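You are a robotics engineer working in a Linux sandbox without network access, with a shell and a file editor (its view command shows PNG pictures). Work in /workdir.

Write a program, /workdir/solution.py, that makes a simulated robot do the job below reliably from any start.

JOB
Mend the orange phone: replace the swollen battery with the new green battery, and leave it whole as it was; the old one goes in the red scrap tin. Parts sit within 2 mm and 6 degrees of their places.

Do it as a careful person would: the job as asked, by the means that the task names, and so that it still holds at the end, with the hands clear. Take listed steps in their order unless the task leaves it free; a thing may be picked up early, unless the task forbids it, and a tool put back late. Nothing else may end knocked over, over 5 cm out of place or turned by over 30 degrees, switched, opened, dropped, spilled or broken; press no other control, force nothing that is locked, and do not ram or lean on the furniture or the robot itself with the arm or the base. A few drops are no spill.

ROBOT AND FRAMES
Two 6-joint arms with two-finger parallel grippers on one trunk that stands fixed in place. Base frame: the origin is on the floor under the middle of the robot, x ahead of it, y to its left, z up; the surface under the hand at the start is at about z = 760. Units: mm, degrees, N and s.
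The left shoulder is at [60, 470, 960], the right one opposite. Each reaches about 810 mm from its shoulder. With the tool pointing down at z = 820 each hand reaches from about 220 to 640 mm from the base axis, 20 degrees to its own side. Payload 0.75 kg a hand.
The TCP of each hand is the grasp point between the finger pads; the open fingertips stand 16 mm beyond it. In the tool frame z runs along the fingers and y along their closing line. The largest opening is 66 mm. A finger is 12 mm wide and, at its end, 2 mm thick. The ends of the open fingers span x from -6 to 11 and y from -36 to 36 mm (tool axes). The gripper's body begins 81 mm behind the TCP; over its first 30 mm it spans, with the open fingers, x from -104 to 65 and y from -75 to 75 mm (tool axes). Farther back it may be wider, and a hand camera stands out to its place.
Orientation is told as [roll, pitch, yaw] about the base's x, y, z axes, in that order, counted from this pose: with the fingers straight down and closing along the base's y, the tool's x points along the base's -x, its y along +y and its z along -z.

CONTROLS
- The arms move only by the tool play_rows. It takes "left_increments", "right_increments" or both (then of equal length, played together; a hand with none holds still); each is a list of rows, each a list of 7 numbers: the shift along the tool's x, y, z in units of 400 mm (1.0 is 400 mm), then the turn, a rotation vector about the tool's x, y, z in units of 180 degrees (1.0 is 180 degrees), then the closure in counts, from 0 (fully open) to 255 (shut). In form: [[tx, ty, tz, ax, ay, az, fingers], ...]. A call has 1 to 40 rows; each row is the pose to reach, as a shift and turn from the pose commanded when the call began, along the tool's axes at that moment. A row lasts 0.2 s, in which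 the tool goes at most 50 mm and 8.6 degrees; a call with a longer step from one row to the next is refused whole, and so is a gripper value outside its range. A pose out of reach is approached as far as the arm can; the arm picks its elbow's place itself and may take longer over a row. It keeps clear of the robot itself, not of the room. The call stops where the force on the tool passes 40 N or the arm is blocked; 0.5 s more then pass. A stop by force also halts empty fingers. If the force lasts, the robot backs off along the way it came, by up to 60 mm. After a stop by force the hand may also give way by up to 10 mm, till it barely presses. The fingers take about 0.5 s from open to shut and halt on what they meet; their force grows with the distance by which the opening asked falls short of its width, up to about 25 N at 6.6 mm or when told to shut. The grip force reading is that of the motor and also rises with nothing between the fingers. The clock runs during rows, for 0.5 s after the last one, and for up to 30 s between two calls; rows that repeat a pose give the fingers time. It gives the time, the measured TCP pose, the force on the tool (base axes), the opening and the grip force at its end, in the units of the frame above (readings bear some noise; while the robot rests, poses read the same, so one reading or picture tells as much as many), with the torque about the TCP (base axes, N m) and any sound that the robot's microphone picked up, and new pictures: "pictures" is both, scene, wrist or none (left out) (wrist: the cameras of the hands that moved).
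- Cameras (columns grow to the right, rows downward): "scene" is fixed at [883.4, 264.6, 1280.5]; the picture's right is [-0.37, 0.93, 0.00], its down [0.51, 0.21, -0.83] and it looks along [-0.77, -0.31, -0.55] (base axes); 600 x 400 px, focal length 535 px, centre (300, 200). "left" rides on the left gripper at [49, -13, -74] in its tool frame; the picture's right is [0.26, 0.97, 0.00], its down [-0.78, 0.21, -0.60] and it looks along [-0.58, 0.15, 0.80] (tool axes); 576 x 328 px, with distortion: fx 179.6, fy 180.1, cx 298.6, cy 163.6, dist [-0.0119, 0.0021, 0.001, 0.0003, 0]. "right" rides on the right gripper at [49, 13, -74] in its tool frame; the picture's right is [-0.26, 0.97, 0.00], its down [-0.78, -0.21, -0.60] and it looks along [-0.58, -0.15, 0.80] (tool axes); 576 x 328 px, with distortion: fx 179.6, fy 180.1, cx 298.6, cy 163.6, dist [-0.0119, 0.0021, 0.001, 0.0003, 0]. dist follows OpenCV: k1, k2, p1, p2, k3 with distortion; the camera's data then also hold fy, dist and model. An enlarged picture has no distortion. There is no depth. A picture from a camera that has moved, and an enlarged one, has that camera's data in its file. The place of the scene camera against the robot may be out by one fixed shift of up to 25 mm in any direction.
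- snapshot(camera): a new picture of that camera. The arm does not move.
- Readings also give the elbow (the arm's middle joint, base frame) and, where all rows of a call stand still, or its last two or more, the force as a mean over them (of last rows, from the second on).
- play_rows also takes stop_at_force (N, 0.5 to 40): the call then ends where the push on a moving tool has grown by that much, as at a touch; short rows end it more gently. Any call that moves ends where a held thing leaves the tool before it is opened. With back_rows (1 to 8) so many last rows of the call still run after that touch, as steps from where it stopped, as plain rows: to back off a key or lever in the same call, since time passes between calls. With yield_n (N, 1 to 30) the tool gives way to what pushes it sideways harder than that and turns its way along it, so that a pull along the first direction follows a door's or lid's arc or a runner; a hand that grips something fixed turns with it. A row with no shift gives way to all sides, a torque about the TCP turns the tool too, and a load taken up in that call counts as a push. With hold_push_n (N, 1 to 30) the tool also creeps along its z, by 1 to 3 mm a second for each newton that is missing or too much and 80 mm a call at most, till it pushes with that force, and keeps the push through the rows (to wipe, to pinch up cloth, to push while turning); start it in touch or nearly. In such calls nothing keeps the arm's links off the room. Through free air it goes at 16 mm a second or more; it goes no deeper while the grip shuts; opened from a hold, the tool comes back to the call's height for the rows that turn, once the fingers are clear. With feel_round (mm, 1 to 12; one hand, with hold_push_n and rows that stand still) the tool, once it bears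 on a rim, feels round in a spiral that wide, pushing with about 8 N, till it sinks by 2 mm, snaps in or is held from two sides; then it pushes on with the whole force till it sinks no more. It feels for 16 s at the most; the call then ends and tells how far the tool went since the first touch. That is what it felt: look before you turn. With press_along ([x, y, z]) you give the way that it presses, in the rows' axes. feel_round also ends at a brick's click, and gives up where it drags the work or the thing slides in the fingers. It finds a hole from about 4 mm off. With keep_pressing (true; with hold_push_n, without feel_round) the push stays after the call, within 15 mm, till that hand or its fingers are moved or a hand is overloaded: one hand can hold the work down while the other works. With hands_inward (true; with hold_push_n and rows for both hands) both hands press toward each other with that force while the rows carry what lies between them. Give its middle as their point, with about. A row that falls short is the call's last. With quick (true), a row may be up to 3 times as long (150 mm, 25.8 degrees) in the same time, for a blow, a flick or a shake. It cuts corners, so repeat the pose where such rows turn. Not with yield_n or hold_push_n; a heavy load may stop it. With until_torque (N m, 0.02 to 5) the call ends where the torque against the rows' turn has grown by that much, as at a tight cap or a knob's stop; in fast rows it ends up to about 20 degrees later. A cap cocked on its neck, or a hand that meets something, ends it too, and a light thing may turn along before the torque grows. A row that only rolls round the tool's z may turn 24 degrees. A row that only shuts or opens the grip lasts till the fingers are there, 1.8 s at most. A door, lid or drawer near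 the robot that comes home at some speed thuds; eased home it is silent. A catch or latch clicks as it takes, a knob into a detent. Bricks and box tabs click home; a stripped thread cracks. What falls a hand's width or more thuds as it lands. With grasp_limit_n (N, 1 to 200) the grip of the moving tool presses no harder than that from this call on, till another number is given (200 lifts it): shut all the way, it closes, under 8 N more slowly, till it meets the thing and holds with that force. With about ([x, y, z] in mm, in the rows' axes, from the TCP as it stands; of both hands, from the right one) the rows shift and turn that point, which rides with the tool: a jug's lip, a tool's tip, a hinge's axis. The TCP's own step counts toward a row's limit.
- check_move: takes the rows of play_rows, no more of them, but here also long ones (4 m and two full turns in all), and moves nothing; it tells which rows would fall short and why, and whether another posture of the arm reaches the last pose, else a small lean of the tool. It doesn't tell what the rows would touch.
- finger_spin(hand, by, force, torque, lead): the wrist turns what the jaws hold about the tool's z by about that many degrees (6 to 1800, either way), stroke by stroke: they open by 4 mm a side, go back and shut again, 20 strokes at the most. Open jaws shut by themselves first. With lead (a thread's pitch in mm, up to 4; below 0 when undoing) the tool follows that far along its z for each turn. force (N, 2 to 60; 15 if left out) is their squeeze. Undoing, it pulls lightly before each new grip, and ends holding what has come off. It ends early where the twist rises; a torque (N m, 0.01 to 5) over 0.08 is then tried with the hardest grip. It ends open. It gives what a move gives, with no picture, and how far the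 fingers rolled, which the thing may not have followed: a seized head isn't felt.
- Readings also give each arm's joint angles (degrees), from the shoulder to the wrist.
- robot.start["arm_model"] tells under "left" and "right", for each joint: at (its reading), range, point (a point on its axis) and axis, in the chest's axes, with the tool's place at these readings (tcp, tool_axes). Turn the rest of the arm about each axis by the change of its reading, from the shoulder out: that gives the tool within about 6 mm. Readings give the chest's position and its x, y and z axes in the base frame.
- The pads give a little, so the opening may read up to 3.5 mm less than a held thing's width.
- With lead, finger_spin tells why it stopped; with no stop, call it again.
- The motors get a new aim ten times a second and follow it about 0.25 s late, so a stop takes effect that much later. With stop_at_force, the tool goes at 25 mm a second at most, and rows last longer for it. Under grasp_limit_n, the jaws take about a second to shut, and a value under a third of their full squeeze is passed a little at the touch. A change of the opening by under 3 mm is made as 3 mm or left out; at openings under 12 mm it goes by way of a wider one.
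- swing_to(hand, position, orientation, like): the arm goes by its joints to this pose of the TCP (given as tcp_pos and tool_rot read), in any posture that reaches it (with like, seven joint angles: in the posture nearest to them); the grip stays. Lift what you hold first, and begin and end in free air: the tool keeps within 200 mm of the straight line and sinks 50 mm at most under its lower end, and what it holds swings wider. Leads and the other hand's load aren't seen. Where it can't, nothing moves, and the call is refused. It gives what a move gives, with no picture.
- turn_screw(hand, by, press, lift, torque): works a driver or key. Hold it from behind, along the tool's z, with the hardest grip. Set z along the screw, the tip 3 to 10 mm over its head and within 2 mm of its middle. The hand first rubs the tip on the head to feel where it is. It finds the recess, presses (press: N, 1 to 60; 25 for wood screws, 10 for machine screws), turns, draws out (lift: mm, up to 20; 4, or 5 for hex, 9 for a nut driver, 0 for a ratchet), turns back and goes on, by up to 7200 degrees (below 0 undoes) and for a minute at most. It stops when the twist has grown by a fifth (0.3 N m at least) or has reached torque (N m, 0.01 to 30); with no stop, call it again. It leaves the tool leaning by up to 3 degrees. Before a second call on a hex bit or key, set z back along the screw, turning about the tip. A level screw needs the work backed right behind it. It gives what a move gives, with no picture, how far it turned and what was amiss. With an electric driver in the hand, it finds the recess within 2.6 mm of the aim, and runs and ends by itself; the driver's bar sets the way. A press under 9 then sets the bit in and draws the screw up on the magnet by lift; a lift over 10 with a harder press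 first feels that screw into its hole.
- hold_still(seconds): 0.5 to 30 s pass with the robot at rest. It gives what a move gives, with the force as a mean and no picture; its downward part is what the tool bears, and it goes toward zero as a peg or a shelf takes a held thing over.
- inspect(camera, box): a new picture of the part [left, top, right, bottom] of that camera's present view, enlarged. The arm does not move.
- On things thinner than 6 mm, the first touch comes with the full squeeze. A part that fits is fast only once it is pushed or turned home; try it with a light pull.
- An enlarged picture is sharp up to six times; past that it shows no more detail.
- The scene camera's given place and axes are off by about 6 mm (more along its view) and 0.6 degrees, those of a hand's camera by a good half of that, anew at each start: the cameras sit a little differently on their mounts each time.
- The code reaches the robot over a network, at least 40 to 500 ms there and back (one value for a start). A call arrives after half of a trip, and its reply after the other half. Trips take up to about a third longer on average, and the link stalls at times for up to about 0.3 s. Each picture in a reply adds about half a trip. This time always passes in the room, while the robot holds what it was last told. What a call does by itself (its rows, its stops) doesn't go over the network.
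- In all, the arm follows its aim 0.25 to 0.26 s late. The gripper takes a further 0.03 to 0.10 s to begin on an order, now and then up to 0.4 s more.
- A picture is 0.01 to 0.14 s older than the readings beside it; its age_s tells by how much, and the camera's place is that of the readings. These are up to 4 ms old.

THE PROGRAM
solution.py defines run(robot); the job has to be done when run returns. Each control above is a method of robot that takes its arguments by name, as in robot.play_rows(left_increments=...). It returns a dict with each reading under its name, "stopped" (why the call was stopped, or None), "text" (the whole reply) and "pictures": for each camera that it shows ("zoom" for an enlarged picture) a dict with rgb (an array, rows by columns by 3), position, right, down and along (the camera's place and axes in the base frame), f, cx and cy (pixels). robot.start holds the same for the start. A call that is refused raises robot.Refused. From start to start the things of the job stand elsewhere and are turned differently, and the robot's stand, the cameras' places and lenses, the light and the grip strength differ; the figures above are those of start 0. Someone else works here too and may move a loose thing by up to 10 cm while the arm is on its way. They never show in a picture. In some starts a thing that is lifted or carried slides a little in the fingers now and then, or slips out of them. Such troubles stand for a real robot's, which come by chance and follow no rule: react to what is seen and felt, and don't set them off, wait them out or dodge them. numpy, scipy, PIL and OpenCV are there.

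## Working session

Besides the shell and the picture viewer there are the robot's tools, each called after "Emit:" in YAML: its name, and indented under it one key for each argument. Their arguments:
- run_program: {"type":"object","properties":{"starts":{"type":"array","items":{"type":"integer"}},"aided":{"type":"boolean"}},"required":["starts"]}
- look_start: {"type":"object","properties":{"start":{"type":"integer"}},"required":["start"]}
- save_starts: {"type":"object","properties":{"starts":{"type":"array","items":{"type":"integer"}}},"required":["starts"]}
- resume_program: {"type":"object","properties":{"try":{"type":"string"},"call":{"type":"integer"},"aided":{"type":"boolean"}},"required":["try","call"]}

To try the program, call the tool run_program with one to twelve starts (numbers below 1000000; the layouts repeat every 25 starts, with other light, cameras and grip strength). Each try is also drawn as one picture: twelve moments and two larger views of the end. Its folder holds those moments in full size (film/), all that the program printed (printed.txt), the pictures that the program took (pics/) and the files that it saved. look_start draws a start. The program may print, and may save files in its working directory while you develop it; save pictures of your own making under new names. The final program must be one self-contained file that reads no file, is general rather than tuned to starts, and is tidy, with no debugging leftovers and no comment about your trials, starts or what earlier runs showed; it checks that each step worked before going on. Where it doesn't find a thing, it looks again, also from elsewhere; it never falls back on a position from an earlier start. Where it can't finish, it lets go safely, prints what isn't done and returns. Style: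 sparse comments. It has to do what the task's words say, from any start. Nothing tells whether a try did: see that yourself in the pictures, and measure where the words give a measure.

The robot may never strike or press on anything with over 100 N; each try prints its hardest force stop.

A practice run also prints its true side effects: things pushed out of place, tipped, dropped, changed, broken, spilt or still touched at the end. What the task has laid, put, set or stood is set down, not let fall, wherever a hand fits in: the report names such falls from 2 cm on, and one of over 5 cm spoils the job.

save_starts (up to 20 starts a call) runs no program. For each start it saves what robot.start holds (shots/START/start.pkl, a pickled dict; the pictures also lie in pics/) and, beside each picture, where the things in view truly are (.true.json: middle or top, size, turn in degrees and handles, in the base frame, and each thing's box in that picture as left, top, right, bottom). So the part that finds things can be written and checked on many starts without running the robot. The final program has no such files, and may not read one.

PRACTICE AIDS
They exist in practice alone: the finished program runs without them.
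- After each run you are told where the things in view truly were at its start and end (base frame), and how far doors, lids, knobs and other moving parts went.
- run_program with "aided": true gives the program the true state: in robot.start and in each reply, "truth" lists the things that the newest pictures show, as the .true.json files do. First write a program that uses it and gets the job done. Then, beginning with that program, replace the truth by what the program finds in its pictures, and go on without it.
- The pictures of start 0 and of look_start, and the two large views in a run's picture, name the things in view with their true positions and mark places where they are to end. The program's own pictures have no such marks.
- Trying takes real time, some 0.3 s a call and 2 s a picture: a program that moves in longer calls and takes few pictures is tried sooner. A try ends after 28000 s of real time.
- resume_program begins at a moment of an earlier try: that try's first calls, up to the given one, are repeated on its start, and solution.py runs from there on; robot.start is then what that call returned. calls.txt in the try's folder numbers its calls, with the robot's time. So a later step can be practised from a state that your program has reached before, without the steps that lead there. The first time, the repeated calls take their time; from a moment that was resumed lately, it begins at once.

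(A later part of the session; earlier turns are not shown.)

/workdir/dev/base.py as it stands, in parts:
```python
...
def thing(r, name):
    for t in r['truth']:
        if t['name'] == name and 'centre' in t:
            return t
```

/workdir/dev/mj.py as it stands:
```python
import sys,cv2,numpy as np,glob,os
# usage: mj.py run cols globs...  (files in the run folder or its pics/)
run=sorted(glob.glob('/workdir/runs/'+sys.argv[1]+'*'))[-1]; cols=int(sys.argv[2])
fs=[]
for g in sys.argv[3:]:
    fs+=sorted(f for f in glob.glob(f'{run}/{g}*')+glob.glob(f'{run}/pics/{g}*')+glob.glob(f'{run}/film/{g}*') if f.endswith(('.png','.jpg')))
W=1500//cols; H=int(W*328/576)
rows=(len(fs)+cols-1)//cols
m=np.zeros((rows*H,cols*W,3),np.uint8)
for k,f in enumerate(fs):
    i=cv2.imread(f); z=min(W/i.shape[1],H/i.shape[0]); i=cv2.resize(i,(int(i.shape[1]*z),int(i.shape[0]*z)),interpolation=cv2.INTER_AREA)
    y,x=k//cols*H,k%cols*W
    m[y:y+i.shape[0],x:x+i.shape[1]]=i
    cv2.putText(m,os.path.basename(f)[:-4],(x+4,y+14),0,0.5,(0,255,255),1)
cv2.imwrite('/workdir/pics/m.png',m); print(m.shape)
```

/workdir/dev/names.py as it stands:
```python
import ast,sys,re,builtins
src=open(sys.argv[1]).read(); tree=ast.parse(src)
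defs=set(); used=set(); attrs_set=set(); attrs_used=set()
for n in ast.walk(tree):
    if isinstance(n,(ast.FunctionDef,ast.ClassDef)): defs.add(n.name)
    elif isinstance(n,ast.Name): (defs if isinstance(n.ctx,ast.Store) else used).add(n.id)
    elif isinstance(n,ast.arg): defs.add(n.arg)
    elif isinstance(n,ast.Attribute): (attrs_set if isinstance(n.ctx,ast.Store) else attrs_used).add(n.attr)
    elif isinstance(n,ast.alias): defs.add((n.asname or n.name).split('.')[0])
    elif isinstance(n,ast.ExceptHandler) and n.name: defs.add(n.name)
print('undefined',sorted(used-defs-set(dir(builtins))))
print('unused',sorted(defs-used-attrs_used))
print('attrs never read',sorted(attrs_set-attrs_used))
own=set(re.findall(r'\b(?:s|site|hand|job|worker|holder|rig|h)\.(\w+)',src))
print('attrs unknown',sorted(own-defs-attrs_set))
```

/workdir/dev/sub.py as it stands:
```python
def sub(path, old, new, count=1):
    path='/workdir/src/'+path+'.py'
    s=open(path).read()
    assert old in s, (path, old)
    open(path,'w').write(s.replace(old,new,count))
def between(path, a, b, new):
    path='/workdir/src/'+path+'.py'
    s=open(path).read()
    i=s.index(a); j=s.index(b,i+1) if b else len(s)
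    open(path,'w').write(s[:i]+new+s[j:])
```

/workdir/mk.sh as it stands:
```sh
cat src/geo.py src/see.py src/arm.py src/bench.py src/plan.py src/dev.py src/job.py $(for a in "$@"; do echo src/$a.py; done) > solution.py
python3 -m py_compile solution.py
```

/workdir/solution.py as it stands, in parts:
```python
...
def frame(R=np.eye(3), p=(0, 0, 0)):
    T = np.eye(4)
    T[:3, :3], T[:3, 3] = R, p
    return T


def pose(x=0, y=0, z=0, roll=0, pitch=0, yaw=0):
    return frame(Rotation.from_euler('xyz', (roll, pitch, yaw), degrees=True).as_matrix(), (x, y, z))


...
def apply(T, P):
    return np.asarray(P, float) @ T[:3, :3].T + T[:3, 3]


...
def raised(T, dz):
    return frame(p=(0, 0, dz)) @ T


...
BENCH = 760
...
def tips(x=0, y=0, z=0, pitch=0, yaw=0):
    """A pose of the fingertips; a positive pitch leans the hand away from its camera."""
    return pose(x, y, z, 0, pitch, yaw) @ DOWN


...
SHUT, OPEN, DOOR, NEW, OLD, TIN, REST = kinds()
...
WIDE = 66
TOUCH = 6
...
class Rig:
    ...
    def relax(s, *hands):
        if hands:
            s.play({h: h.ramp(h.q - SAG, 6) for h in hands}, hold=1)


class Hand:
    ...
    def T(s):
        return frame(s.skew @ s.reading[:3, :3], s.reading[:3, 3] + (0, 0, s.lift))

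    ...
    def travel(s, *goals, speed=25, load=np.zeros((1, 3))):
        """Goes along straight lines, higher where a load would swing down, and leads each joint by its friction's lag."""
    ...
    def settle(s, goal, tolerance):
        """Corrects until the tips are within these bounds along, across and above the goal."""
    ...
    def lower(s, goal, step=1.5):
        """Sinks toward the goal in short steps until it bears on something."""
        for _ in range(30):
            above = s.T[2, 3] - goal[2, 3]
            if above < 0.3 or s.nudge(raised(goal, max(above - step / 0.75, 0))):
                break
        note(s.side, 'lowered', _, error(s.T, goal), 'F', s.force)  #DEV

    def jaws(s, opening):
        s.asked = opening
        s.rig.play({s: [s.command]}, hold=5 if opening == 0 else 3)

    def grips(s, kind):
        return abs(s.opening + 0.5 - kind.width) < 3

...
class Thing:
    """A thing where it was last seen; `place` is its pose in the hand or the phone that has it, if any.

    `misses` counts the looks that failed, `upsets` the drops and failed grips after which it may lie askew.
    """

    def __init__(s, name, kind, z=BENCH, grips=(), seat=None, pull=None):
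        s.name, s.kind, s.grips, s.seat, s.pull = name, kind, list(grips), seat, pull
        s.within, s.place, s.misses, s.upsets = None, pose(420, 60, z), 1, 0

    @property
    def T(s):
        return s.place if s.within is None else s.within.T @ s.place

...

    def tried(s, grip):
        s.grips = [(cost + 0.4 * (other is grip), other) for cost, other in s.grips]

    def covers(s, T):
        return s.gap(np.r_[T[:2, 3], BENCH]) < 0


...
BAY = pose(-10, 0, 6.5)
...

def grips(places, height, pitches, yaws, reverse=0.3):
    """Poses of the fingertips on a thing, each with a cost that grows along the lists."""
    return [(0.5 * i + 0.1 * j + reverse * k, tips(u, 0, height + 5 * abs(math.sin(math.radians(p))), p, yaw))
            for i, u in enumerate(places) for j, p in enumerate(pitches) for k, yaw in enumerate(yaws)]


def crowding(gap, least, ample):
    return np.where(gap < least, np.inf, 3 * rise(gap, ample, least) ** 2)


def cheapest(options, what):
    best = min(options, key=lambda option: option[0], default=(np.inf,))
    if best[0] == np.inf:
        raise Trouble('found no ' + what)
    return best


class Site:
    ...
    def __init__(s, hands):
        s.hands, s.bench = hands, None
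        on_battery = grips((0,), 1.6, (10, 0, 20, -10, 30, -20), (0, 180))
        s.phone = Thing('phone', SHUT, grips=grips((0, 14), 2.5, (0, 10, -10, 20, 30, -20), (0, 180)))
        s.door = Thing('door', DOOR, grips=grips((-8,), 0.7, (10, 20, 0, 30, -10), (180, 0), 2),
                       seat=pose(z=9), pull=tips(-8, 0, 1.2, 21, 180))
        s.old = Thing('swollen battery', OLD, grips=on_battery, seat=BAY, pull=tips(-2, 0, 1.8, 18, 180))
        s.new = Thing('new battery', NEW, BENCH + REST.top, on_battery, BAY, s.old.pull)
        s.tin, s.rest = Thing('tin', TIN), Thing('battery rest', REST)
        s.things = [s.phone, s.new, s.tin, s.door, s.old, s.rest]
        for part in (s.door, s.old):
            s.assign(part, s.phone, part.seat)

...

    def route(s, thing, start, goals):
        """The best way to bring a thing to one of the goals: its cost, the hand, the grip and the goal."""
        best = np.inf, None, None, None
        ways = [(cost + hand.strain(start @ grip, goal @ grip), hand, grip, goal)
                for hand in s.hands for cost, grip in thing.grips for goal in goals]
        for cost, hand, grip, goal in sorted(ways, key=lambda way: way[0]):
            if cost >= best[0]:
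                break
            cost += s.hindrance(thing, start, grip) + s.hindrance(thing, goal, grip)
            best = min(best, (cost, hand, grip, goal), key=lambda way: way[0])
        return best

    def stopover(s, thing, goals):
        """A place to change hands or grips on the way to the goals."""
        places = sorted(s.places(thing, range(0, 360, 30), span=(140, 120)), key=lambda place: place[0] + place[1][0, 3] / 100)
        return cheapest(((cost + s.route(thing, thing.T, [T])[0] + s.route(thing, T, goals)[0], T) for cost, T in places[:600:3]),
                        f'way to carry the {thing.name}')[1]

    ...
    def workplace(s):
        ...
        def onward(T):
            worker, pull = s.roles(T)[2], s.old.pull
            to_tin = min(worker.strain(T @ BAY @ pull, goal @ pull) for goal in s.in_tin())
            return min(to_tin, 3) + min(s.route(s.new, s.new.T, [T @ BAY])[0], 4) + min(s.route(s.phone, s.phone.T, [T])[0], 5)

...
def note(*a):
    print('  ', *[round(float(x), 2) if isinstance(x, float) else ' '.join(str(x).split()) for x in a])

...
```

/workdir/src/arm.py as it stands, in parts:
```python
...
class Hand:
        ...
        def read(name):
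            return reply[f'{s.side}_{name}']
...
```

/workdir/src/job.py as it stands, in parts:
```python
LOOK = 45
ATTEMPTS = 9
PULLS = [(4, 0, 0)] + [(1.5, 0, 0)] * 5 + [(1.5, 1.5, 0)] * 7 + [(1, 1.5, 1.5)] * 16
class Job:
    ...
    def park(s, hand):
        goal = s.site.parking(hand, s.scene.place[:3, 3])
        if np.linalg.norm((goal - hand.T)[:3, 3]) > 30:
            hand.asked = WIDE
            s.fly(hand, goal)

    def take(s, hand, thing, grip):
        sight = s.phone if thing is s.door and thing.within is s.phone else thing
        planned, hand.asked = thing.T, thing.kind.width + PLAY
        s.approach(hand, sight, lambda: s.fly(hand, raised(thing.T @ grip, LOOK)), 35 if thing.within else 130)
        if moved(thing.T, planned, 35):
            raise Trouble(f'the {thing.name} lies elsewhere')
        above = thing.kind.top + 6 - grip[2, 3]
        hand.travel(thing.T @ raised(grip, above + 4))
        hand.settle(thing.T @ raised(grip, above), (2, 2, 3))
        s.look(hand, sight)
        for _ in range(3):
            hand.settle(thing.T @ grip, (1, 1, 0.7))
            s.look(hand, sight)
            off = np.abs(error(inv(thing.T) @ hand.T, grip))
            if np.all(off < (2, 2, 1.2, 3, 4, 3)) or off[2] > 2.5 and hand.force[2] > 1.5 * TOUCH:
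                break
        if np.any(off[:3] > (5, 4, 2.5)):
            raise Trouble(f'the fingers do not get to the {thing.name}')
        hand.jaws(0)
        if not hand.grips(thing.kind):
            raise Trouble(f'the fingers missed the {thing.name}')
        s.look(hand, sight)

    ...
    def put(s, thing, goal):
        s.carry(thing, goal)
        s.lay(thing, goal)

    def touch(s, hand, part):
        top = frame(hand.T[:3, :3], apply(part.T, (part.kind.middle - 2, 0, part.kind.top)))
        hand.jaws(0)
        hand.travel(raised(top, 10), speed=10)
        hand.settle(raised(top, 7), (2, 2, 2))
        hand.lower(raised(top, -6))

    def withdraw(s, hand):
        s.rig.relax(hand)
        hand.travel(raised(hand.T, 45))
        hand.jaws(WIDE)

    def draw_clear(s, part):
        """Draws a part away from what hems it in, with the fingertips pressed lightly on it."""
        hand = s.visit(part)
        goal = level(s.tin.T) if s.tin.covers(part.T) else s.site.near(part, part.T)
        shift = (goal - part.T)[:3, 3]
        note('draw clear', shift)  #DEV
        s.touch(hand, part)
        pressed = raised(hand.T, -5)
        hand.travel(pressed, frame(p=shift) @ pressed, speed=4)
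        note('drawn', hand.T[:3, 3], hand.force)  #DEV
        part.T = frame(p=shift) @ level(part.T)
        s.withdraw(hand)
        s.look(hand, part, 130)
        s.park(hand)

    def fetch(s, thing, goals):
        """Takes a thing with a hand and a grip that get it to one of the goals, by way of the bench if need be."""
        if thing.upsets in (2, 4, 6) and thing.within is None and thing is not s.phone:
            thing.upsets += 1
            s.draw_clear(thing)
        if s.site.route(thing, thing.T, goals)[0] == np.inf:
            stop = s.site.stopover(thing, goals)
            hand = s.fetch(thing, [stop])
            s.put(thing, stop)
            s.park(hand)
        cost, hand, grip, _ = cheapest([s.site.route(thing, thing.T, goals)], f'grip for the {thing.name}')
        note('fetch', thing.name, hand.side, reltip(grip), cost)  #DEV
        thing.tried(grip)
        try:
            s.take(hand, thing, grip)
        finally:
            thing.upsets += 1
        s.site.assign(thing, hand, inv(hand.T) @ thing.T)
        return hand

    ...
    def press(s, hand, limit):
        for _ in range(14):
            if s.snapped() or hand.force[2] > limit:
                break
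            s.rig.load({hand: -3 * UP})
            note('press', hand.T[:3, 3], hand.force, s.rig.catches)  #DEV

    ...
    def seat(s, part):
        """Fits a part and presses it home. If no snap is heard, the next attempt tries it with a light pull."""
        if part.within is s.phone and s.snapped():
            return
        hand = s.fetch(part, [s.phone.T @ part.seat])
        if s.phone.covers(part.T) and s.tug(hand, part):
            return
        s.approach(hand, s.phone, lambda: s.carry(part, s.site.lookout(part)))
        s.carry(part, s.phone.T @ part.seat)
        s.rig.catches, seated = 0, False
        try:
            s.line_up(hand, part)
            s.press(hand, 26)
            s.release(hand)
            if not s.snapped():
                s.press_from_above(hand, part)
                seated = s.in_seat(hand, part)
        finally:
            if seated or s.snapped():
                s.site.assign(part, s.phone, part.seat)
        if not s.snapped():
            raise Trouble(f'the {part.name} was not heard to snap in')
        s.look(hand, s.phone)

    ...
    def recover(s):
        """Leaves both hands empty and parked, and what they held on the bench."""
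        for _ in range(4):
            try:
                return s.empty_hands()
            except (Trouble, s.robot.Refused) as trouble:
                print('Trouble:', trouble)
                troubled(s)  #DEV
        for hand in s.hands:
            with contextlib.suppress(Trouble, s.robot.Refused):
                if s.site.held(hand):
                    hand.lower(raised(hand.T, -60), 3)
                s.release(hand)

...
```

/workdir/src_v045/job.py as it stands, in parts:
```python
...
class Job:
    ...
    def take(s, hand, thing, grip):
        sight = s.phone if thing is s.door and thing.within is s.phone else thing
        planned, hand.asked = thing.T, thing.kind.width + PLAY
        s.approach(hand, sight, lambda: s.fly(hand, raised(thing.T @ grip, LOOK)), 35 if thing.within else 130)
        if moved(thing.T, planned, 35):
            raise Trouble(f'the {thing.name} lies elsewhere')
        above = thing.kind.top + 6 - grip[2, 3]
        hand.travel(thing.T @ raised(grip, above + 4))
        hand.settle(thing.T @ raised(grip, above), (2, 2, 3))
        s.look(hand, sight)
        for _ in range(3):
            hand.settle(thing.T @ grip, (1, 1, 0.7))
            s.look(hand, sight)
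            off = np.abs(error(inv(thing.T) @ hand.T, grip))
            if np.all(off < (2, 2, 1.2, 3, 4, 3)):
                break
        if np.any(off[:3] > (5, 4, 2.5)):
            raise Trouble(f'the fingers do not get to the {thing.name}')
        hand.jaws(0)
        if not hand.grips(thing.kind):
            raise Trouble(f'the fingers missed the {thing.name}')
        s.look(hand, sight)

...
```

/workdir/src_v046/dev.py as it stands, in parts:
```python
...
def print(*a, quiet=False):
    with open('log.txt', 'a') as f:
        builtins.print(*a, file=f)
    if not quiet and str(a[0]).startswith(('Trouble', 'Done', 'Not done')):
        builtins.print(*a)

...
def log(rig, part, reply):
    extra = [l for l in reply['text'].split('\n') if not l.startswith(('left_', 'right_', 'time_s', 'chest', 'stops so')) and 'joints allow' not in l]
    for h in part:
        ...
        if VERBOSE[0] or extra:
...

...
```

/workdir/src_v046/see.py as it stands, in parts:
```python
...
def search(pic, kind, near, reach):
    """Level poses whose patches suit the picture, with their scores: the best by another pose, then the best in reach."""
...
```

```bash
cd /workdir && python3 dev/mj.py 046_start111 2 fit422_door fit427_door fit427_phone fit441_door && python3 -c "
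from PIL import Image; print(Image.open('pics/m.png').size)"; grep -h misfit runs/04[3-6]_*/log.txt | head -0; cat > /tmp/mis.py <<'EOF'
import glob,re,numpy as np
def num(s): return [float(x) for x in re.findall(r'-?\d+\.?\d*(?:e[-+]?\d+)?',s)]
for d in sorted(glob.glob('/workdir/runs/04[2-6]_*')):
    try: L=open(d+'/log.txt').read().split('\n')
    except: continue
    held=[];step=''
    for l in L:
        if l.startswith('=='): step=l
        m=re.search(r'held door at \[(.*?)\] tip \[(.*?)\] (\S+)',l)
        if m: held.append(num(m[2])+[float(m[3])])
        m=re.search(r'misfit \[(.*?)\]',l)
        if m and 'refit' in step and len(held)>1:
            print(d[-12:], 'pitch',round(held[-2][4]), 'du',round(held[-1][0]-held[-2][0],1),'dz',round(held[-1][2]-held[-2][2],1),'share',held[-1][-1],'misfit',np.round(num(m[1]),1))
EOF
python3 /tmp/mis.py | sort -k3 -n
```

```text
(854, 1500, 3)
(1500, 854)
046_start111 pitch -10 du 1.7 dz 0.3 share 0.89 misfit [-2.4  0.7 -0.   0.3 -0.5  0.3]
046_start111 pitch -10 du 1.7 dz 0.4 share 0.88 misfit [-2.3  0.3  0.2  0.  -0.5  0.1]
046_start111 pitch -10 du 1.8 dz 0.4 share 0.88 misfit [-2.3  0.6  0.2  0.2 -0.3  0.9]
046_start111 pitch -10 du 1.9 dz 0.4 share 0.86 misfit [-2.1  0.1  0.1  0.  -0.7 -0.4]
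046_start111 pitch -10 du 1.9 dz 0.5 share 0.9 misfit [-2.4  0.4  0.4  0.3 -0.7  0.3]
/042_start12 pitch -3 du 0.1 dz 0.0 share 0.65 misfit [ 0.5 -0.7  1.7 -0.1  0.3 -0.6]
/042_start12 pitch -1 du 0.0 dz 0.3 share 0.7 misfit [ 0.   1.7  0.9  0.2  0.3 -0.3]
046_start114 pitch 1 du 0.4 dz 0.0 share 0.93 misfit [-0.3  0.1  0.9  0.  -0.2 -0.5]
/043_start10 pitch 10 du 0.1 dz 0.0 share 0.92 misfit [-0.6  0.3  1.   0.  -0.   1.1]
/043_start15 pitch 10 du 0.2 dz 0.1 share 1.0 misfit [-0.5 -0.6  0.8  0.2 -0.3  0.8]
045_start102 pitch 10 du 0.2 dz 0.1 share 0.86 misfit [-0.3  0.3  1.3  0.4 -0.5 -0.4]
046_start110 pitch 10 du -0.1 dz -0.1 share 0.74 misfit [-0.   0.3  1.7  0.4  0.1 -0.2]
s/044_start3 pitch 10 du -11.7 dz 5.8 share 0.92 misfit [-0.1  0.1 -0.3 -0.5 -1.   0.6]
s/044_start3 pitch 10 du 0.0 dz 0.0 share 0.71 misfit [ 0.4  0.6  0.6  0.3 -0.2 -0. ]
s/044_start3 pitch 10 du 2.4 dz 48.9 share 0.93 misfit [-0.2  0.2 -0.3 -0.1 -0.9  0.5]
/044_start24 pitch 19 du -8.4 dz 10.9 share 0.95 misfit [-0.4  0.5 -0.4 -0.7 -0.8  1. ]
/042_start10 pitch 20 du -0.3 dz -0.1 share 0.71 misfit [ 0.4  0.1  1.5 -0.2  0.3  0. ]
/042_start13 pitch 20 du 0.1 dz -0.1 share 0.76 misfit [ 0.1  0.   1.6 -0.1  0.3  0.9]
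/043_start11 pitch 20 du -0.4 dz -0.4 share 0.79 misfit [ 0.4  0.6  1.7  0.1 -0.2 -0.7]
/043_start18 pitch 20 du 0.2 dz 0.0 share 0.83 misfit [-0.4  0.8  0.9  0.3 -0.1  1.5]
/043_start19 pitch 20 du -0.1 dz -0.1 share 0.91 misfit [-2.  -1.   0.4 -0.   0.4  0.2]
/043_start21 pitch 20 du 0.4 dz 0.1 share 0.74 misfit [ 0.3  0.4  1.9  0.1 -0.2 -0.2]
/043_start24 pitch 20 du -0.4 dz -0.3 share 0.7 misfit [ 0.4  0.5  0.9 -0.1  0.6  0.3]
/044_start24 pitch 20 du 0.0 dz -0.1 share 0.84 misfit [-0.5  0.5  1.   0.2 -0.1  1.6]
/044_start24 pitch 20 du 2.4 dz 43.9 share 0.95 misfit [-0.3  0.5 -0.3 -0.4 -0.3  1. ]
045_start100 pitch 20 du -0.1 dz 0.0 share 0.7 misfit [0.3 0.6 1.  0.2 0.1 0.2]
045_start101 pitch 20 du -0.3 dz -0.2 share 0.77 misfit [ 0.5  0.2  1.5  0.3 -0.1  0.2]
045_start103 pitch 20 du 0.0 dz 0.0 share 0.79 misfit [-0.   0.8  1.2  0.2  0.   0.9]
045_start105 pitch 20 du 0.0 dz 0.0 share 0.73 misfit [ 0.4  0.5  1.4  0.  -0.   0. ]
045_start107 pitch 20 du 0.0 dz -0.1 share 0.7 misfit [ 0.5  0.5  1.7 -0.  -0.3 -0.4]
045_start108 pitch 20 du 0.1 dz 0.0 share 0.85 misfit [-0.4  0.6  0.8  0.5 -0.3  1.2]
045_start109 pitch 20 du -0.1 dz 0.0 share 0.77 misfit [ 0.5  0.4  1.7  0.2  0.1 -0.2]
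s/042_start6 pitch 20 du 0.2 dz 0.0 share 0.71 misfit [-0.   0.6  1.5  0.3  0.2  0.7]
/042_start14 pitch 21 du 0.3 dz 0.2 share 0.91 misfit [-0.6  0.3  1.5  0.3 -0.2  0.5]
/043_start17 pitch 21 du -0.2 dz -0.1 share 0.79 misfit [ 0.1  0.4  1.3  0.1  0.2 -0.8]
/043_start19 pitch 21 du 0.3 dz 0.1 share 0.74 misfit [ 0.2  0.3  1.5  0.3  0.1 -0.6]
045_start106 pitch 21 du 0.1 dz 0.1 share 0.8 misfit [-0.1  0.8  2.1  0.3 -0.4  0.9]
/043_start22 pitch 28 du 0.1 dz 0.0 share 0.73 misfit [ 0.2 -0.1  0.6  0.3 -0.4 -0.2]
s/042_start7 pitch 30 du 0.3 dz 0.0 share 0.7 misfit [ 0.3 -0.3  1.4  0.2  0.2 -0.3]
046_start116 pitch 32 du 0.1 dz 0.1 share 0.69 misfit [ 0.1  0.8  2.  -0.2 -0.1  0.6]
```

View /workdir/pics/m.png

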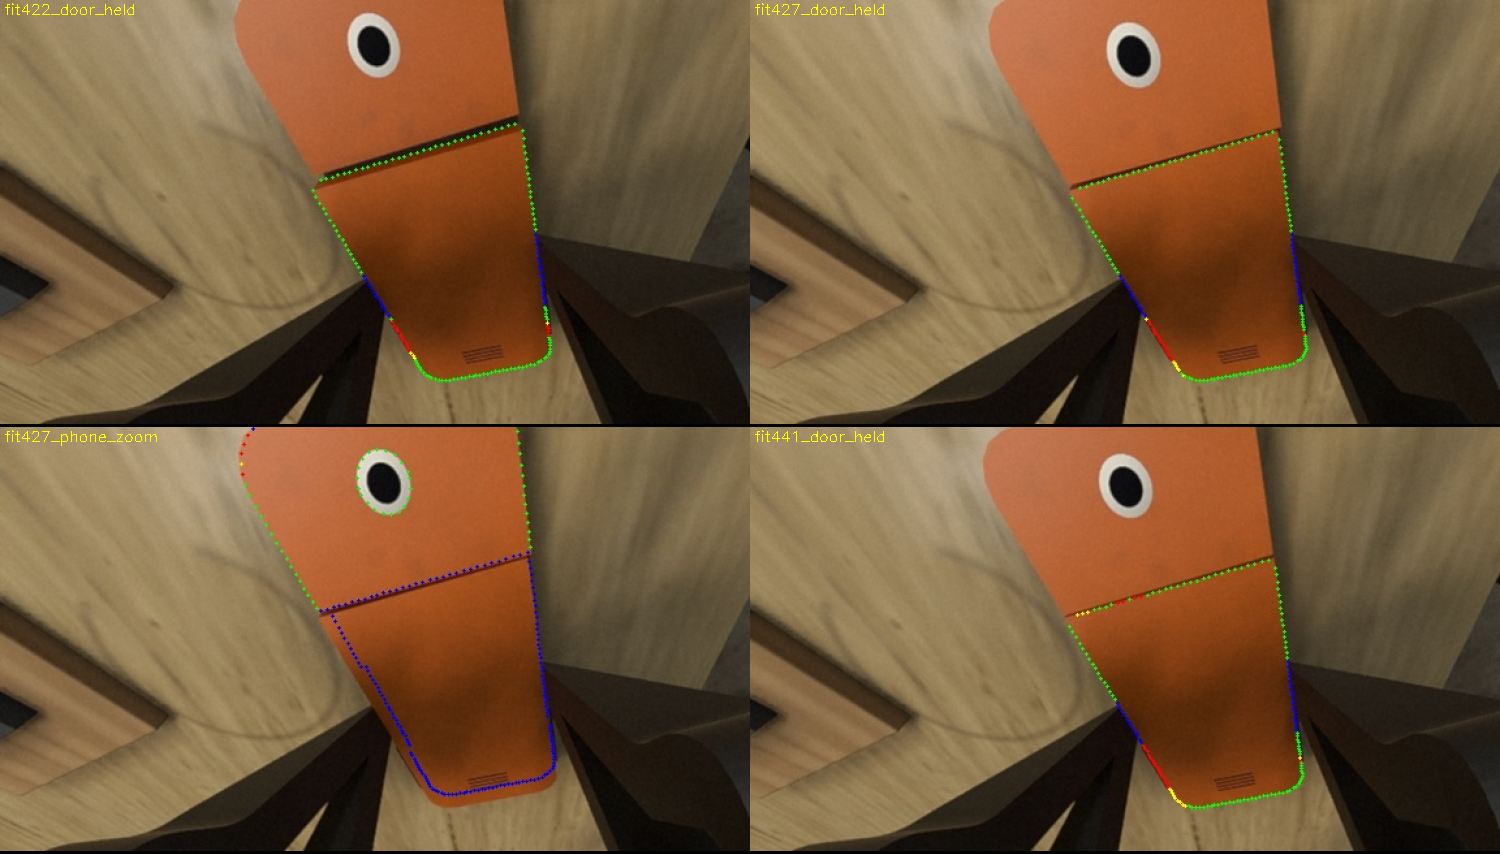

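```bash
cd /workdir && cat > /tmp/e.py <<'EOF'
exec(open('/workdir/dev/sub.py').read())
sub('bench', '''    `misses` counts the looks that failed, `upsets` the drops and failed grips after which it may lie askew.
''', '''    `misses` counts the looks that failed, `upsets` the drops and failed grips after which it may lie askew.
    Its `grips` also serve to seat it, its `spares` only to move it.
''')
sub('bench', '''z=BENCH, grips=(), seat=None, pull=None):
        s.name, s.kind, s.grips, s.seat, s.pull = name, kind, list(grips), seat, pull
''', '''z=BENCH, grips=(), spares=(), seat=None, pull=None):
        s.name, s.kind, s.seat, s.pull = name, kind, seat, pull
        s.grips, s.spares = list(grips), list(spares)
''')
between('bench', '''    def tried(s, grip):''', '''    def covers(s, T):''', '''    def tried(s, grip):
        """Makes a grip dearer, and after an upset all grips at the same place."""
        for known in (s.grips, s.spares):
            known[:] = [(cost + 0.4 * (G is grip) + 0.7 * (s.upsets and G[0, 3] == grip[0, 3]), G) for cost, G in known]

''')
between('plan', '''def grips(places''', '''def crowding''', '''def grips(places, height, pitches, yaws=(0, 180), cost=0):
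    """Poses of the fingertips on a thing, each with a cost that grows along the lists."""
    return [(cost + 0.5 * i + 0.1 * j + 0.3 * k, tips(u, 0, height + 5 * abs(math.sin(math.radians(p))), p, yaw))
            for i, u in enumerate(places) for j, p in enumerate(pitches) for k, yaw in enumerate(yaws)]


''')
between('plan', '''        on_battery = grips''', '''        s.tin, s.rest =''', '''        pitches = (10, 0, 20, -10, 30, -20)
        battery = dict(grips=grips((0,), 1.6, pitches), spares=grips((-14, 12), 1.6, pitches, cost=1.2),
                       seat=BAY, pull=tips(-2, 0, 1.8, 18, 180))
        s.phone = Thing('phone', SHUT, grips=grips((0, 14), 2.5, (0, 10, -10, 20, 30, -20)))
        s.door = Thing('door', DOOR, grips=grips((-8,), 0.7, (10, 20, 0, 30), (180,)),
                       spares=grips((-8, -32, 14), 0.7, pitches, (180, 0), 0.6), seat=pose(z=9), pull=tips(-8, 0, 1.2, 21, 180))
        s.old = Thing('swollen battery', OLD, **battery)
        s.new = Thing('new battery', NEW, BENCH + REST.top, **battery)
''')
sub('plan', '''    def route(s, thing, start, goals):''', '''    def route(s, thing, start, goals, seating=False):''')
sub('plan', '''for cost, grip in thing.grips for goal in goals]''', '''for cost, grip in thing.grips + thing.spares * (not seating) for goal in goals]''')
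sub('plan', '''    def stopover(s, thing, goals):''', '''    def stopover(s, thing, goals, seating):''')
sub('plan', '''        return cheapest(((cost + s.route(thing, thing.T, [T])[0] + s.route(thing, T, goals)[0], T) for cost, T in places[:600:3]),
                        f'way to carry the {thing.name}')[1]''', '''        ways = ((cost + s.route(thing, thing.T, [T])[0] + s.route(thing, T, goals, seating)[0], T) for cost, T in places[:700:7])
        return cheapest(ways, f'way to carry the {thing.name}')[1]''')
sub('plan', '''s.route(s.new, s.new.T, [T @ BAY])[0]''', '''s.route(s.new, s.new.T, [T @ BAY], True)[0]''')
sub('job', '''        for _ in range(3):
            hand.settle(thing.T @ grip, (1, 1, 0.7))''', '''        for _ in range(4):
            hand.settle(thing.T @ grip, (1, 1, 0.7))''')
sub('job', '''            if np.all(off < (2, 2, 1.2, 3, 4, 3)) or off[2] > 2.5 and hand.force[2] > 1.5 * TOUCH:
                break
''', '''            if np.all(off < (2, 2, 1.2, 3, 4, 3)):
                break
            if off[2] > 1.2 and hand.force[2] > TOUCH:
                s.rig.relax(hand)
                hand.jaws(max(hand.asked - 4.5, thing.kind.width + 2))
                note('narrowed', hand.opening)  #DEV
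''')
between('job', '''    def touch(s, hand, part):''', '''        cost, hand, grip, _ = cheapest([s.site.route(thing, thing.T, goals)]''', '''    def fetch(s, thing, goals, seating=False):
        """Takes a thing with a hand and a grip that get it to one of the goals, by way of a free place if need be."""
        if seating and thing.upsets > 1 or s.site.route(thing, thing.T, goals, seating)[0] == np.inf:
            stop = s.site.stopover(thing, goals, seating)
            hand = s.fetch(thing, [stop])
            s.put(thing, stop)
            s.park(hand)
''')
sub('job', '''cheapest([s.site.route(thing, thing.T, goals)], f'grip''', '''cheapest([s.site.route(thing, thing.T, goals, seating)], f'grip''')
sub('job', '''s.fetch(part, [s.phone.T @ part.seat])''', '''s.fetch(part, [s.phone.T @ part.seat], seating=True)''')
sub('job', '''        s.touch(hand, part)
        s.press(hand, 32)
        s.withdraw(hand)
''', '''        top = frame(hand.T[:3, :3], apply(part.T, (part.kind.middle - 2, 0, part.kind.top)))
        hand.jaws(0)
        hand.travel(raised(top, 10), speed=10)
        hand.settle(raised(top, 7), (2, 2, 2))
        hand.lower(raised(top, -6))
        s.press(hand, 32)
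        s.rig.relax(hand)
        hand.travel(raised(hand.T, 45))
        hand.jaws(WIDE)
''')
sub('job', 'ATTEMPTS = 9', 'ATTEMPTS = 12')
EOF
python3 /tmp/e.py; sh mk.sh x8; python3 dev/names.py solution.py; grep -n "def fetch" -A22 src/job.py
```

```text
undefined []
unused ['__getattr__', 'os', 'persistent_id', 'reducer_override', 'true']
attrs never read ['SOL', 'last', 'persistent_load', 'seen']
attrs unknown []
193:    def fetch(s, thing, goals, seating=False):
194-        """Takes a thing with a hand and a grip that get it to one of the goals, by way of a free place if need be."""
195-        if seating and thing.upsets > 1 or s.site.route(thing, thing.T, goals, seating)[0] == np.inf:
196-            stop = s.site.stopover(thing, goals, seating)
197-            hand = s.fetch(thing, [stop])
198-            s.put(thing, stop)
199-            s.park(hand)
200-        cost, hand, grip, _ = cheapest([s.site.route(thing, thing.T, goals, seating)], f'grip for the {thing.name}')
201-        note('fetch', thing.name, hand.side, reltip(grip), cost)  #DEV
202-        thing.tried(grip)
203-        try:
204-            s.take(hand, thing, grip)
205-        finally:
206-            thing.upsets += 1
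207-        s.site.assign(thing, hand, inv(hand.T) @ thing.T)
208-        return hand
209-
210-    def pull_out(s, part):
211-        """One hand holds the phone down while the other pulls a latched part off it."""
212-        if s.site.roles(s.phone.T)[0] + s.site.hindrance(s.phone, s.phone.T, HOLD) > 2.5 or not s.site.clear(s.phone):
213-            s.shift_phone(s.site.workplace())
214-        _, holder, worker = cheapest([s.site.roles(s.phone.T)], 'way to reach the phone with both hands')
215-        s.take(holder, s.phone, HOLD)
```

```bash
cd /workdir && cat > /tmp/e.py <<'EOF'
exec(open('/workdir/dev/sub.py').read())
sub('job', '''        if seating and thing.upsets > 1 or s.site.route(thing, thing.T, goals, seating)[0] == np.inf:''',
'''        hemmed = seating and thing.within is None and thing.upsets > 1
        if hemmed or s.site.route(thing, thing.T, goals, seating)[0] == np.inf:''')
EOF
python3 /tmp/e.py; sh mk.sh x8
```

```text
(no output)
```

Emit:
run_program:
  starts: [113,114,117,118,119,120]
  aided: true

```text
start 113: the program ran to its end; ended at 911 s after 589 calls; force stops 0; side effects: none; picture: runs/051_start113/film.png
truly, at the start (base frame, mm): orange phone middle [416.0, 51.0, 767.0], turned -75.0 degrees; new green battery middle [458.0, -59.0, 779.0], turned -68.0 degrees; orange battery door middle [401.0, 47.0, 772.0], turned -75.0 degrees; red scrap tin top [452.0, 196.0, 764.0], turned 21.0 degrees; red scrap tin middle [452.0, 196.0, 771.0], turned 21.0 degrees; battery rest middle [458.0, -59.0, 768.0], turned -68.0 degrees; star screwdriver middle [612.0, -102.0, 765.0], turned 1.0 degrees; flat screwdriver middle [612.0, -74.0, 765.0], turned 4.0 degrees; cross-head screwdriver middle [612.0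, -130.0, 765.0], turned -2.0 degrees; scrap tray middle [610.0, 210.0, 775.0], turned -87.0 degrees; scrap circuit board middle [607.0, 267.0, 765.0], turned -87.0 degrees; scrap circuit board middle [610.0, 211.0, 765.0], turned -87.0 degrees; scrap circuit board middle [613.0, 155.0, 765.0], turned -87.0 degrees; plastic pry tool middle [610.0, -35.0, 762.0], turned 2.0 degrees; cleaning brush middle [620.0, -195.0, 768.0], turned 0.0 degrees; small steel dish middle [650.0, -275.0, 774.0], turned -90.0 degrees
truly, at the end (base frame, mm): orange phone middle [378.0, -68.0, 767.0], turned 173.0 degrees; new green battery middle [424.0, -38.0, 763.0], turned 172.0 degrees; orange battery door middle [429.0, 53.0, 762.0], turned 180.0 degrees; swollen battery middle [447.0, 196.0, 767.0], turned 160.0 degrees; red scrap tin top [452.0, 196.0, 764.0], turned 21.0 degrees; red scrap tin middle [452.0, 196.0, 771.0], turned 21.0 degrees; battery rest middle [486.0, -66.0, 768.0], turned -76.0 degrees; scrap tray middle [610.0, 210.0, 775.0], turned -87.0 degrees; cross-head screwdriver middle [612.0, -130.0, 765.0], turned -2.0 degrees; scrap circuit board middle [610.0, 211.0, 765.0], turned -87.0 degrees; scrap circuit board middle [607.0, 267.0, 765.0], turned -87.0 degrees; cleaning brush middle [620.0, -195.0, 768.0], turned 0.0 degrees; star screwdriver middle [612.0, -102.0, 765.0], turned 1.0 degrees; scrap circuit board middle [613.0, 155.0, 765.0], turned -87.0 degrees; flat screwdriver middle [612.0, -74.0, 765.0], turned 4.0 degrees; small steel dish middle [650.0, -275.0, 774.0], turned -90.0 degrees
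truly, parts that move: kitchen scale tare button slides from 0 (shut) to 2 (open) mm: -0 at the start, -0 to -0 on the way, -0 at the end
Trouble: injected drop of the phone
Trouble: injected drop of the door
Trouble: injected drop of the door
Trouble: injected drop of the swollen battery
Trouble: injected drop of the swollen battery
Trouble: injected drop of the new battery
Trouble: injected drop of the new battery
Trouble: the fingers do not get to the new battery
Trouble: the fingers do not get to the new battery
Trouble: the fingers do not get to the new battery
Trouble: the fingers do not get to the new battery
Trouble: the fingers do not get to the new battery
Trouble: the fingers do not get to the new battery
Trouble: the fingers do not get to the new battery
Trouble: the fingers do not get to the new battery
Trouble: the fingers do not get to the new battery
Trouble: the fingers do not get to the new battery
Not done: fit the new battery, refit the door, put the phone back

start 114: the program ran to its end; ended at 689 s after 519 calls; force stops 0; side effects: none; picture: runs/051_start114/film.png
truly, at the start (base frame, mm): orange phone middle [395.0, 55.0, 767.0], turned -80.0 degrees; new green battery middle [382.0, -97.0, 779.0], turned -101.0 degrees; orange battery door middle [380.0, 52.0, 772.0], turned -80.0 degrees; red scrap tin top [461.0, 210.0, 764.0], turned -101.0 degrees; battery rest middle [382.0, -97.0, 768.0], turned -101.0 degrees; red scrap tin middle [461.0, 210.0, 771.0], turned -101.0 degrees; cross-head screwdriver middle [612.0, -130.0, 765.0], turned -2.0 degrees; star screwdriver middle [612.0, -102.0, 765.0], turned 1.0 degrees; flat screwdriver middle [612.0, -74.0, 765.0], turned 4.0 degrees; cleaning brush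 middle [620.0, -195.0, 768.0], turned 0.0 degrees; plastic pry tool middle [610.0, -35.0, 762.0], turned 2.0 degrees; scrap tray middle [610.0, 210.0, 775.0], turned -87.0 degrees; scrap circuit board middle [610.0, 211.0, 765.0], turned -87.0 degrees; scrap circuit board middle [613.0, 155.0, 765.0], turned -87.0 degrees; scrap circuit board middle [607.0, 267.0, 765.0], turned -87.0 degrees; small steel dish middle [650.0, -275.0, 774.0], turned -90.0 degrees
truly, at the end (base frame, mm): orange phone middle [396.0, 54.0, 767.0], turned -80.0 degrees; orange battery door middle [381.0, 51.0, 772.0], turned -80.0 degrees; swollen battery middle [461.0, 210.0, 767.0], turned 139.0 degrees; red scrap tin top [461.0, 210.0, 764.0], turned -101.0 degrees; red scrap tin middle [461.0, 210.0, 771.0], turned -101.0 degrees; battery rest middle [382.0, -98.0, 768.0], turned -102.0 degrees; scrap tray middle [610.0, 210.0, 775.0], turned -87.0 degrees; scrap circuit board middle [610.0, 211.0, 765.0], turned -87.0 degrees; scrap circuit board middle [607.0, 267.0, 765.0], turned -87.0 degrees; cleaning brush middle [620.0, -195.0, 768.0], turned 0.0 degrees; scrap circuit board middle [613.0, 155.0, 765.0], turned -87.0 degrees; cross-head screwdriver middle [612.0, -130.0, 765.0], turned -2.0 degrees; black test lead plug middle [595.0, -474.0, 797.0], turned -90.0 degrees; star screwdriver middle [612.0, -102.0, 765.0], turned 1.0 degrees; small steel dish middle [650.0, -275.0, 774.0], turned -90.0 degrees; flat screwdriver middle [612.0, -74.0, 765.0], turned 4.0 degrees
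truly, parts that move: kitchen scale tare button slides from 0 (shut) to 2 (open) mm: -0 at the start, -0 to -0 on the way, -0 at the end
Trouble: injected drop of the door
Trouble: injected drop of the door
Trouble: injected drop of the new battery
Trouble: injected drop of the door
Trouble: injected drop of the door
Trouble: stopped in row 6 (left hand): the held thing left the tool; the commanded pose is now the measured one
Done.

start 117: the program ran to its end; ended at 590 s after 380 calls; force stops 0; side effects: none; picture: runs/051_start117/film.png
truly, at the start (base frame, mm): orange phone middle [372.0, 79.0, 767.0], turned -100.0 degrees; new green battery middle [433.0, -54.0, 779.0], turned -62.0 degrees; orange battery door middle [357.0, 82.0, 772.0], turned -100.0 degrees; red scrap tin top [379.0, 195.0, 764.0], turned -78.0 degrees; battery rest middle [433.0, -54.0, 768.0], turned -62.0 degrees; flat screwdriver middle [612.0, -74.0, 765.0], turned 4.0 degrees; star screwdriver middle [612.0, -102.0, 765.0], turned 1.0 degrees; cross-head screwdriver middle [612.0, -130.0, 765.0], turned -2.0 degrees; red scrap tin middle [379.0, 195.0, 771.0], turned -78.0 degrees; plastic pry tool middle [610.0, -35.0, 762.0], turned 2.0 degrees; cleaning brush middle [620.0, -195.0, 768.0], turned 0.0 degrees; scrap circuit board middle [607.0, 267.0, 765.0], turned -87.0 degrees; scrap tray middle [610.0, 210.0, 775.0], turned -87.0 degrees; scrap circuit board middle [610.0, 211.0, 765.0], turned -87.0 degrees; scrap circuit board middle [613.0, 155.0, 765.0], turned -87.0 degrees; small steel dish middle [650.0, -275.0, 774.0], turned -90.0 degrees
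truly, at the end (base frame, mm): orange phone middle [375.0, 81.0, 767.0], turned -99.0 degrees; orange battery door middle [360.0, 83.0, 772.0], turned -100.0 degrees; swollen battery middle [380.0, 194.0, 767.0], turned 102.0 degrees; red scrap tin top [380.0, 195.0, 764.0], turned -78.0 degrees; red scrap tin middle [380.0, 195.0, 771.0], turned -78.0 degrees; battery rest middle [433.0, -54.0, 768.0], turned -62.0 degrees; cleaning brush middle [620.0, -195.0, 768.0], turned 0.0 degrees; cross-head screwdriver middle [612.0, -130.0, 765.0], turned -2.0 degrees; scrap circuit board middle [607.0, 267.0, 765.0], turned -87.0 degrees; black test lead plug middle [595.0, -474.0, 797.0], turned -90.0 degrees; scrap tray middle [610.0, 210.0, 775.0], turned -87.0 degrees; scrap circuit board middle [610.0, 211.0, 765.0], turned -87.0 degrees; star screwdriver middle [612.0, -102.0, 765.0], turned 1.0 degrees; small steel dish middle [650.0, -275.0, 774.0], turned -90.0 degrees; red test lead plug middle [595.0, -506.0, 797.0], turned -90.0 degrees; flat screwdriver middle [612.0, -74.0, 765.0], turned 4.0 degrees
truly, parts that move: multimeter dial turns from 0 (shut) to 100 (open) degrees: 0 at the start, 0 to 0 on the way, 0 at the end; kitchen scale tare button slides from 0 (shut) to 2 (open) mm: -0 at the start, -0 to -0 on the way, -0 at the end
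Trouble: injected drop of the door
Trouble: the fingers do not get to the door
Trouble: injected drop of the door
Done.

start 118: the program ran to its end; ended at 788 s after 494 calls; force stops 0; side effects: none; picture: runs/051_start118/film.png
truly, at the start (base frame, mm): orange phone middle [418.0, 41.0, 767.0], turned -95.0 degrees; new green battery middle [375.0, -51.0, 779.0], turned -112.0 degrees; orange battery door middle [403.0, 42.0, 772.0], turned -95.0 degrees; red scrap tin top [432.0, 189.0, 764.0], turned 138.0 degrees; battery rest middle [375.0, -51.0, 768.0], turned -112.0 degrees; red scrap tin middle [432.0, 189.0, 771.0], turned 138.0 degrees; scrap tray middle [610.0, 210.0, 775.0], turned -87.0 degrees; scrap circuit board middle [610.0, 211.0, 765.0], turned -87.0 degrees; scrap circuit board middle [607.0, 267.0, 765.0], turned -87.0 degrees; scrap circuit board middle [613.0, 155.0, 765.0], turned -87.0 degrees; flat screwdriver middle [612.0, -74.0, 765.0], turned 4.0 degrees; star screwdriver middle [612.0, -102.0, 765.0], turned 1.0 degrees; cross-head screwdriver middle [612.0, -130.0, 765.0], turned -2.0 degrees; plastic pry tool middle [610.0, -35.0, 762.0], turned 2.0 degrees
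truly, at the end (base frame, mm): orange phone middle [420.0, 39.0, 767.0], turned -95.0 degrees; orange battery door middle [405.0, 40.0, 772.0], turned -94.0 degrees; swollen battery middle [432.0, 188.0, 767.0], turned 108.0 degrees; red scrap tin top [432.0, 189.0, 764.0], turned 138.0 degrees; red scrap tin middle [432.0, 189.0, 771.0], turned 138.0 degrees; battery rest middle [375.0, -51.0, 768.0], turned -113.0 degrees; scrap circuit board middle [607.0, 267.0, 765.0], turned -87.0 degrees; cleaning brush middle [620.0, -195.0, 768.0], turned 0.0 degrees; scrap tray middle [610.0, 210.0, 775.0], turned -87.0 degrees; scrap circuit board middle [610.0, 211.0, 765.0], turned -87.0 degrees; cross-head screwdriver middle [612.0, -130.0, 765.0], turned -2.0 degrees; black test lead plug middle [595.0, -474.0, 797.0], turned -90.0 degrees; star screwdriver middle [612.0, -102.0, 765.0], turned 1.0 degrees; scrap circuit board middle [613.0, 155.0, 765.0], turned -87.0 degrees; small steel dish middle [650.0, -275.0, 774.0], turned -90.0 degrees; flat screwdriver middle [612.0, -74.0, 765.0], turned 4.0 degrees
truly, parts that move: kitchen scale tare button slides from 0 (shut) to 2 (open) mm: -0 at the start, -0 to -0 on the way, -0 at the end; multimeter dial turns from 0 (shut) to 100 (open) degrees: 0 at the start, 0 to 0 on the way, 0 at the end
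Trouble: injected drop of the phone
Trouble: injected drop of the new battery
Trouble: the fingers do not get to the new battery
Trouble: injected drop of the new battery
Trouble: the phone is not where it was
Trouble: injected drop of the door
Trouble: injected drop of the door
Done.

start 119: the program ran to its end; ended at 552 s after 425 calls; force stops 2, the hardest at 48 N; side effects: none; picture: runs/051_start119/film.png
truly, at the start (base frame, mm): orange phone middle [437.0, 65.0, 767.0], turned -109.0 degrees; new green battery middle [431.0, -64.0, 779.0], turned -97.0 degrees; orange battery door middle [423.0, 70.0, 772.0], turned -109.0 degrees; red scrap tin top [424.0, 198.0, 764.0], turned -81.0 degrees; battery rest middle [431.0, -64.0, 768.0], turned -97.0 degrees; red scrap tin middle [424.0, 198.0, 771.0], turned -81.0 degrees; flat screwdriver middle [612.0, -74.0, 765.0], turned 4.0 degrees; star screwdriver middle [612.0, -102.0, 765.0], turned 1.0 degrees; cross-head screwdriver middle [612.0, -130.0, 765.0], turned -2.0 degrees; plastic pry tool middle [610.0, -35.0, 762.0], turned 2.0 degrees; cleaning brush middle [620.0, -195.0, 768.0], turned 0.0 degrees; scrap circuit board middle [607.0, 267.0, 765.0], turned -87.0 degrees; scrap tray middle [610.0, 210.0, 775.0], turned -87.0 degrees; scrap circuit board middle [610.0, 211.0, 765.0], turned -87.0 degrees; scrap circuit board middle [613.0, 155.0, 765.0], turned -87.0 degrees; small steel dish middle [650.0, -275.0, 774.0], turned -90.0 degrees
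truly, at the end (base frame, mm): orange phone middle [439.0, 64.0, 767.0], turned -109.0 degrees; orange battery door middle [425.0, 69.0, 772.0], turned -109.0 degrees; swollen battery middle [434.0, 194.0, 767.0], turned -170.0 degrees; red scrap tin top [435.0, 191.0, 764.0], turned -80.0 degrees; red scrap tin middle [435.0, 191.0, 771.0], turned -80.0 degrees; battery rest middle [431.0, -64.0, 768.0], turned -97.0 degrees; scrap tray middle [610.0, 210.0, 775.0], turned -87.0 degrees; scrap circuit board middle [610.0, 211.0, 765.0], turned -87.0 degrees; scrap circuit board middle [607.0, 267.0, 765.0], turned -87.0 degrees; scrap circuit board middle [613.0, 155.0, 765.0], turned -87.0 degrees; cleaning brush middle [620.0, -195.0, 768.0], turned 0.0 degrees; cross-head screwdriver middle [612.0, -130.0, 765.0], turned -2.0 degrees; black test lead plug middle [595.0, -474.0, 797.0], turned -90.0 degrees; star screwdriver middle [612.0, -102.0, 765.0], turned 1.0 degrees; small steel dish middle [650.0, -275.0, 774.0], turned -90.0 degrees; flat screwdriver middle [612.0, -74.0, 765.0], turned 4.0 degrees
truly, parts that move: kitchen scale tare button slides from 0 (shut) to 2 (open) mm: -0 at the start, -0 to -0 on the way, -0 at the end; multimeter dial turns from 0 (shut) to 100 (open) degrees: 0 at the start, 0 to 0 on the way, 0 at the end
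Trouble: injected drop of the phone
Trouble: injected drop of the swollen battery
Trouble: stopped in row 6 (left hand): the held thing left the tool; the commanded pose is now the measured one
Trouble: stopped in row 2 (left hand): the force on the tool passed its limit at 43 N (the readings are from after the stop); the commanded pose is now the measured one
Trouble: stopped in row 2 (left hand): the force on the tool passed its limit at 48 N (the readings are from after the stop); the commanded pose is now the measured one
Trouble: injected drop of the new battery
Trouble: injected drop of the phone
Done.

start 120: the program ran to its end; ended at 445 s after 346 calls; force stops 0; side effects: none; picture: runs/051_start120/film.png
truly, at the start (base frame, mm): orange phone middle [355.0, 20.0, 767.0], turned -85.0 degrees; new green battery middle [418.0, -71.0, 779.0], turned -119.0 degrees; orange battery door middle [340.0, 19.0, 772.0], turned -85.0 degrees; red scrap tin top [395.0, 124.0, 764.0], turned -169.0 degrees; red scrap tin middle [395.0, 124.0, 771.0], turned -169.0 degrees; battery rest middle [418.0, -71.0, 768.0], turned -119.0 degrees; scrap circuit board middle [613.0, 155.0, 765.0], turned -87.0 degrees; scrap tray middle [610.0, 210.0, 775.0], turned -87.0 degrees; scrap circuit board middle [610.0, 211.0, 765.0], turned -87.0 degrees; scrap circuit board middle [607.0, 267.0, 765.0], turned -87.0 degrees; plastic pry tool middle [610.0, -35.0, 762.0], turned 2.0 degrees; flat screwdriver middle [612.0, -74.0, 765.0], turned 4.0 degrees; cross-head screwdriver middle [612.0, -130.0, 765.0], turned -2.0 degrees; star screwdriver middle [612.0, -102.0, 765.0], turned 1.0 degrees; cleaning brush middle [620.0, -195.0, 768.0],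 turned 0.0 degrees; kitchen scale tare button middle [764.0, 145.0, 779.0], slid to -0.0 (shut 0.0, open 2.0)
truly, at the end (base frame, mm): orange phone middle [355.0, 18.0, 767.0], turned -86.0 degrees; orange battery door middle [340.0, 17.0, 772.0], turned -86.0 degrees; swollen battery middle [386.0, 108.0, 767.0], turned 129.0 degrees; red scrap tin top [395.0, 124.0, 764.0], turned -169.0 degrees; red scrap tin middle [395.0, 124.0, 771.0], turned -169.0 degrees; battery rest middle [418.0, -71.0, 768.0], turned -119.0 degrees; scrap tray middle [610.0, 210.0, 775.0], turned -87.0 degrees; scrap circuit board middle [610.0, 211.0, 765.0], turned -87.0 degrees; cleaning brush middle [620.0, -195.0, 768.0], turned 0.0 degrees; cross-head screwdriver middle [612.0, -130.0, 765.0], turned -2.0 degrees; scrap circuit board middle [613.0, 155.0, 765.0], turned -87.0 degrees; black test lead plug middle [595.0, -474.0, 797.0], turned -90.0 degrees; small steel dish middle [650.0, -275.0, 774.0], turned -90.0 degrees; red test lead plug middle [595.0, -506.0, 797.0], turned -90.0 degrees; black test lead middle [660.0, -382.0, 765.0]; plastic pry tool middle [610.0, -35.0, 762.0], turned 2.0 degrees
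truly, parts that move: kitchen scale tare button slides from 0 (shut) to 2 (open) mm: -0 at the start, -0 to -0 on the way, -0 at the end
Trouble: injected drop of the swollen battery
Trouble: the door lies elsewhere
Trouble: injected drop of the door
Trouble: injected drop of the door
Done.
```

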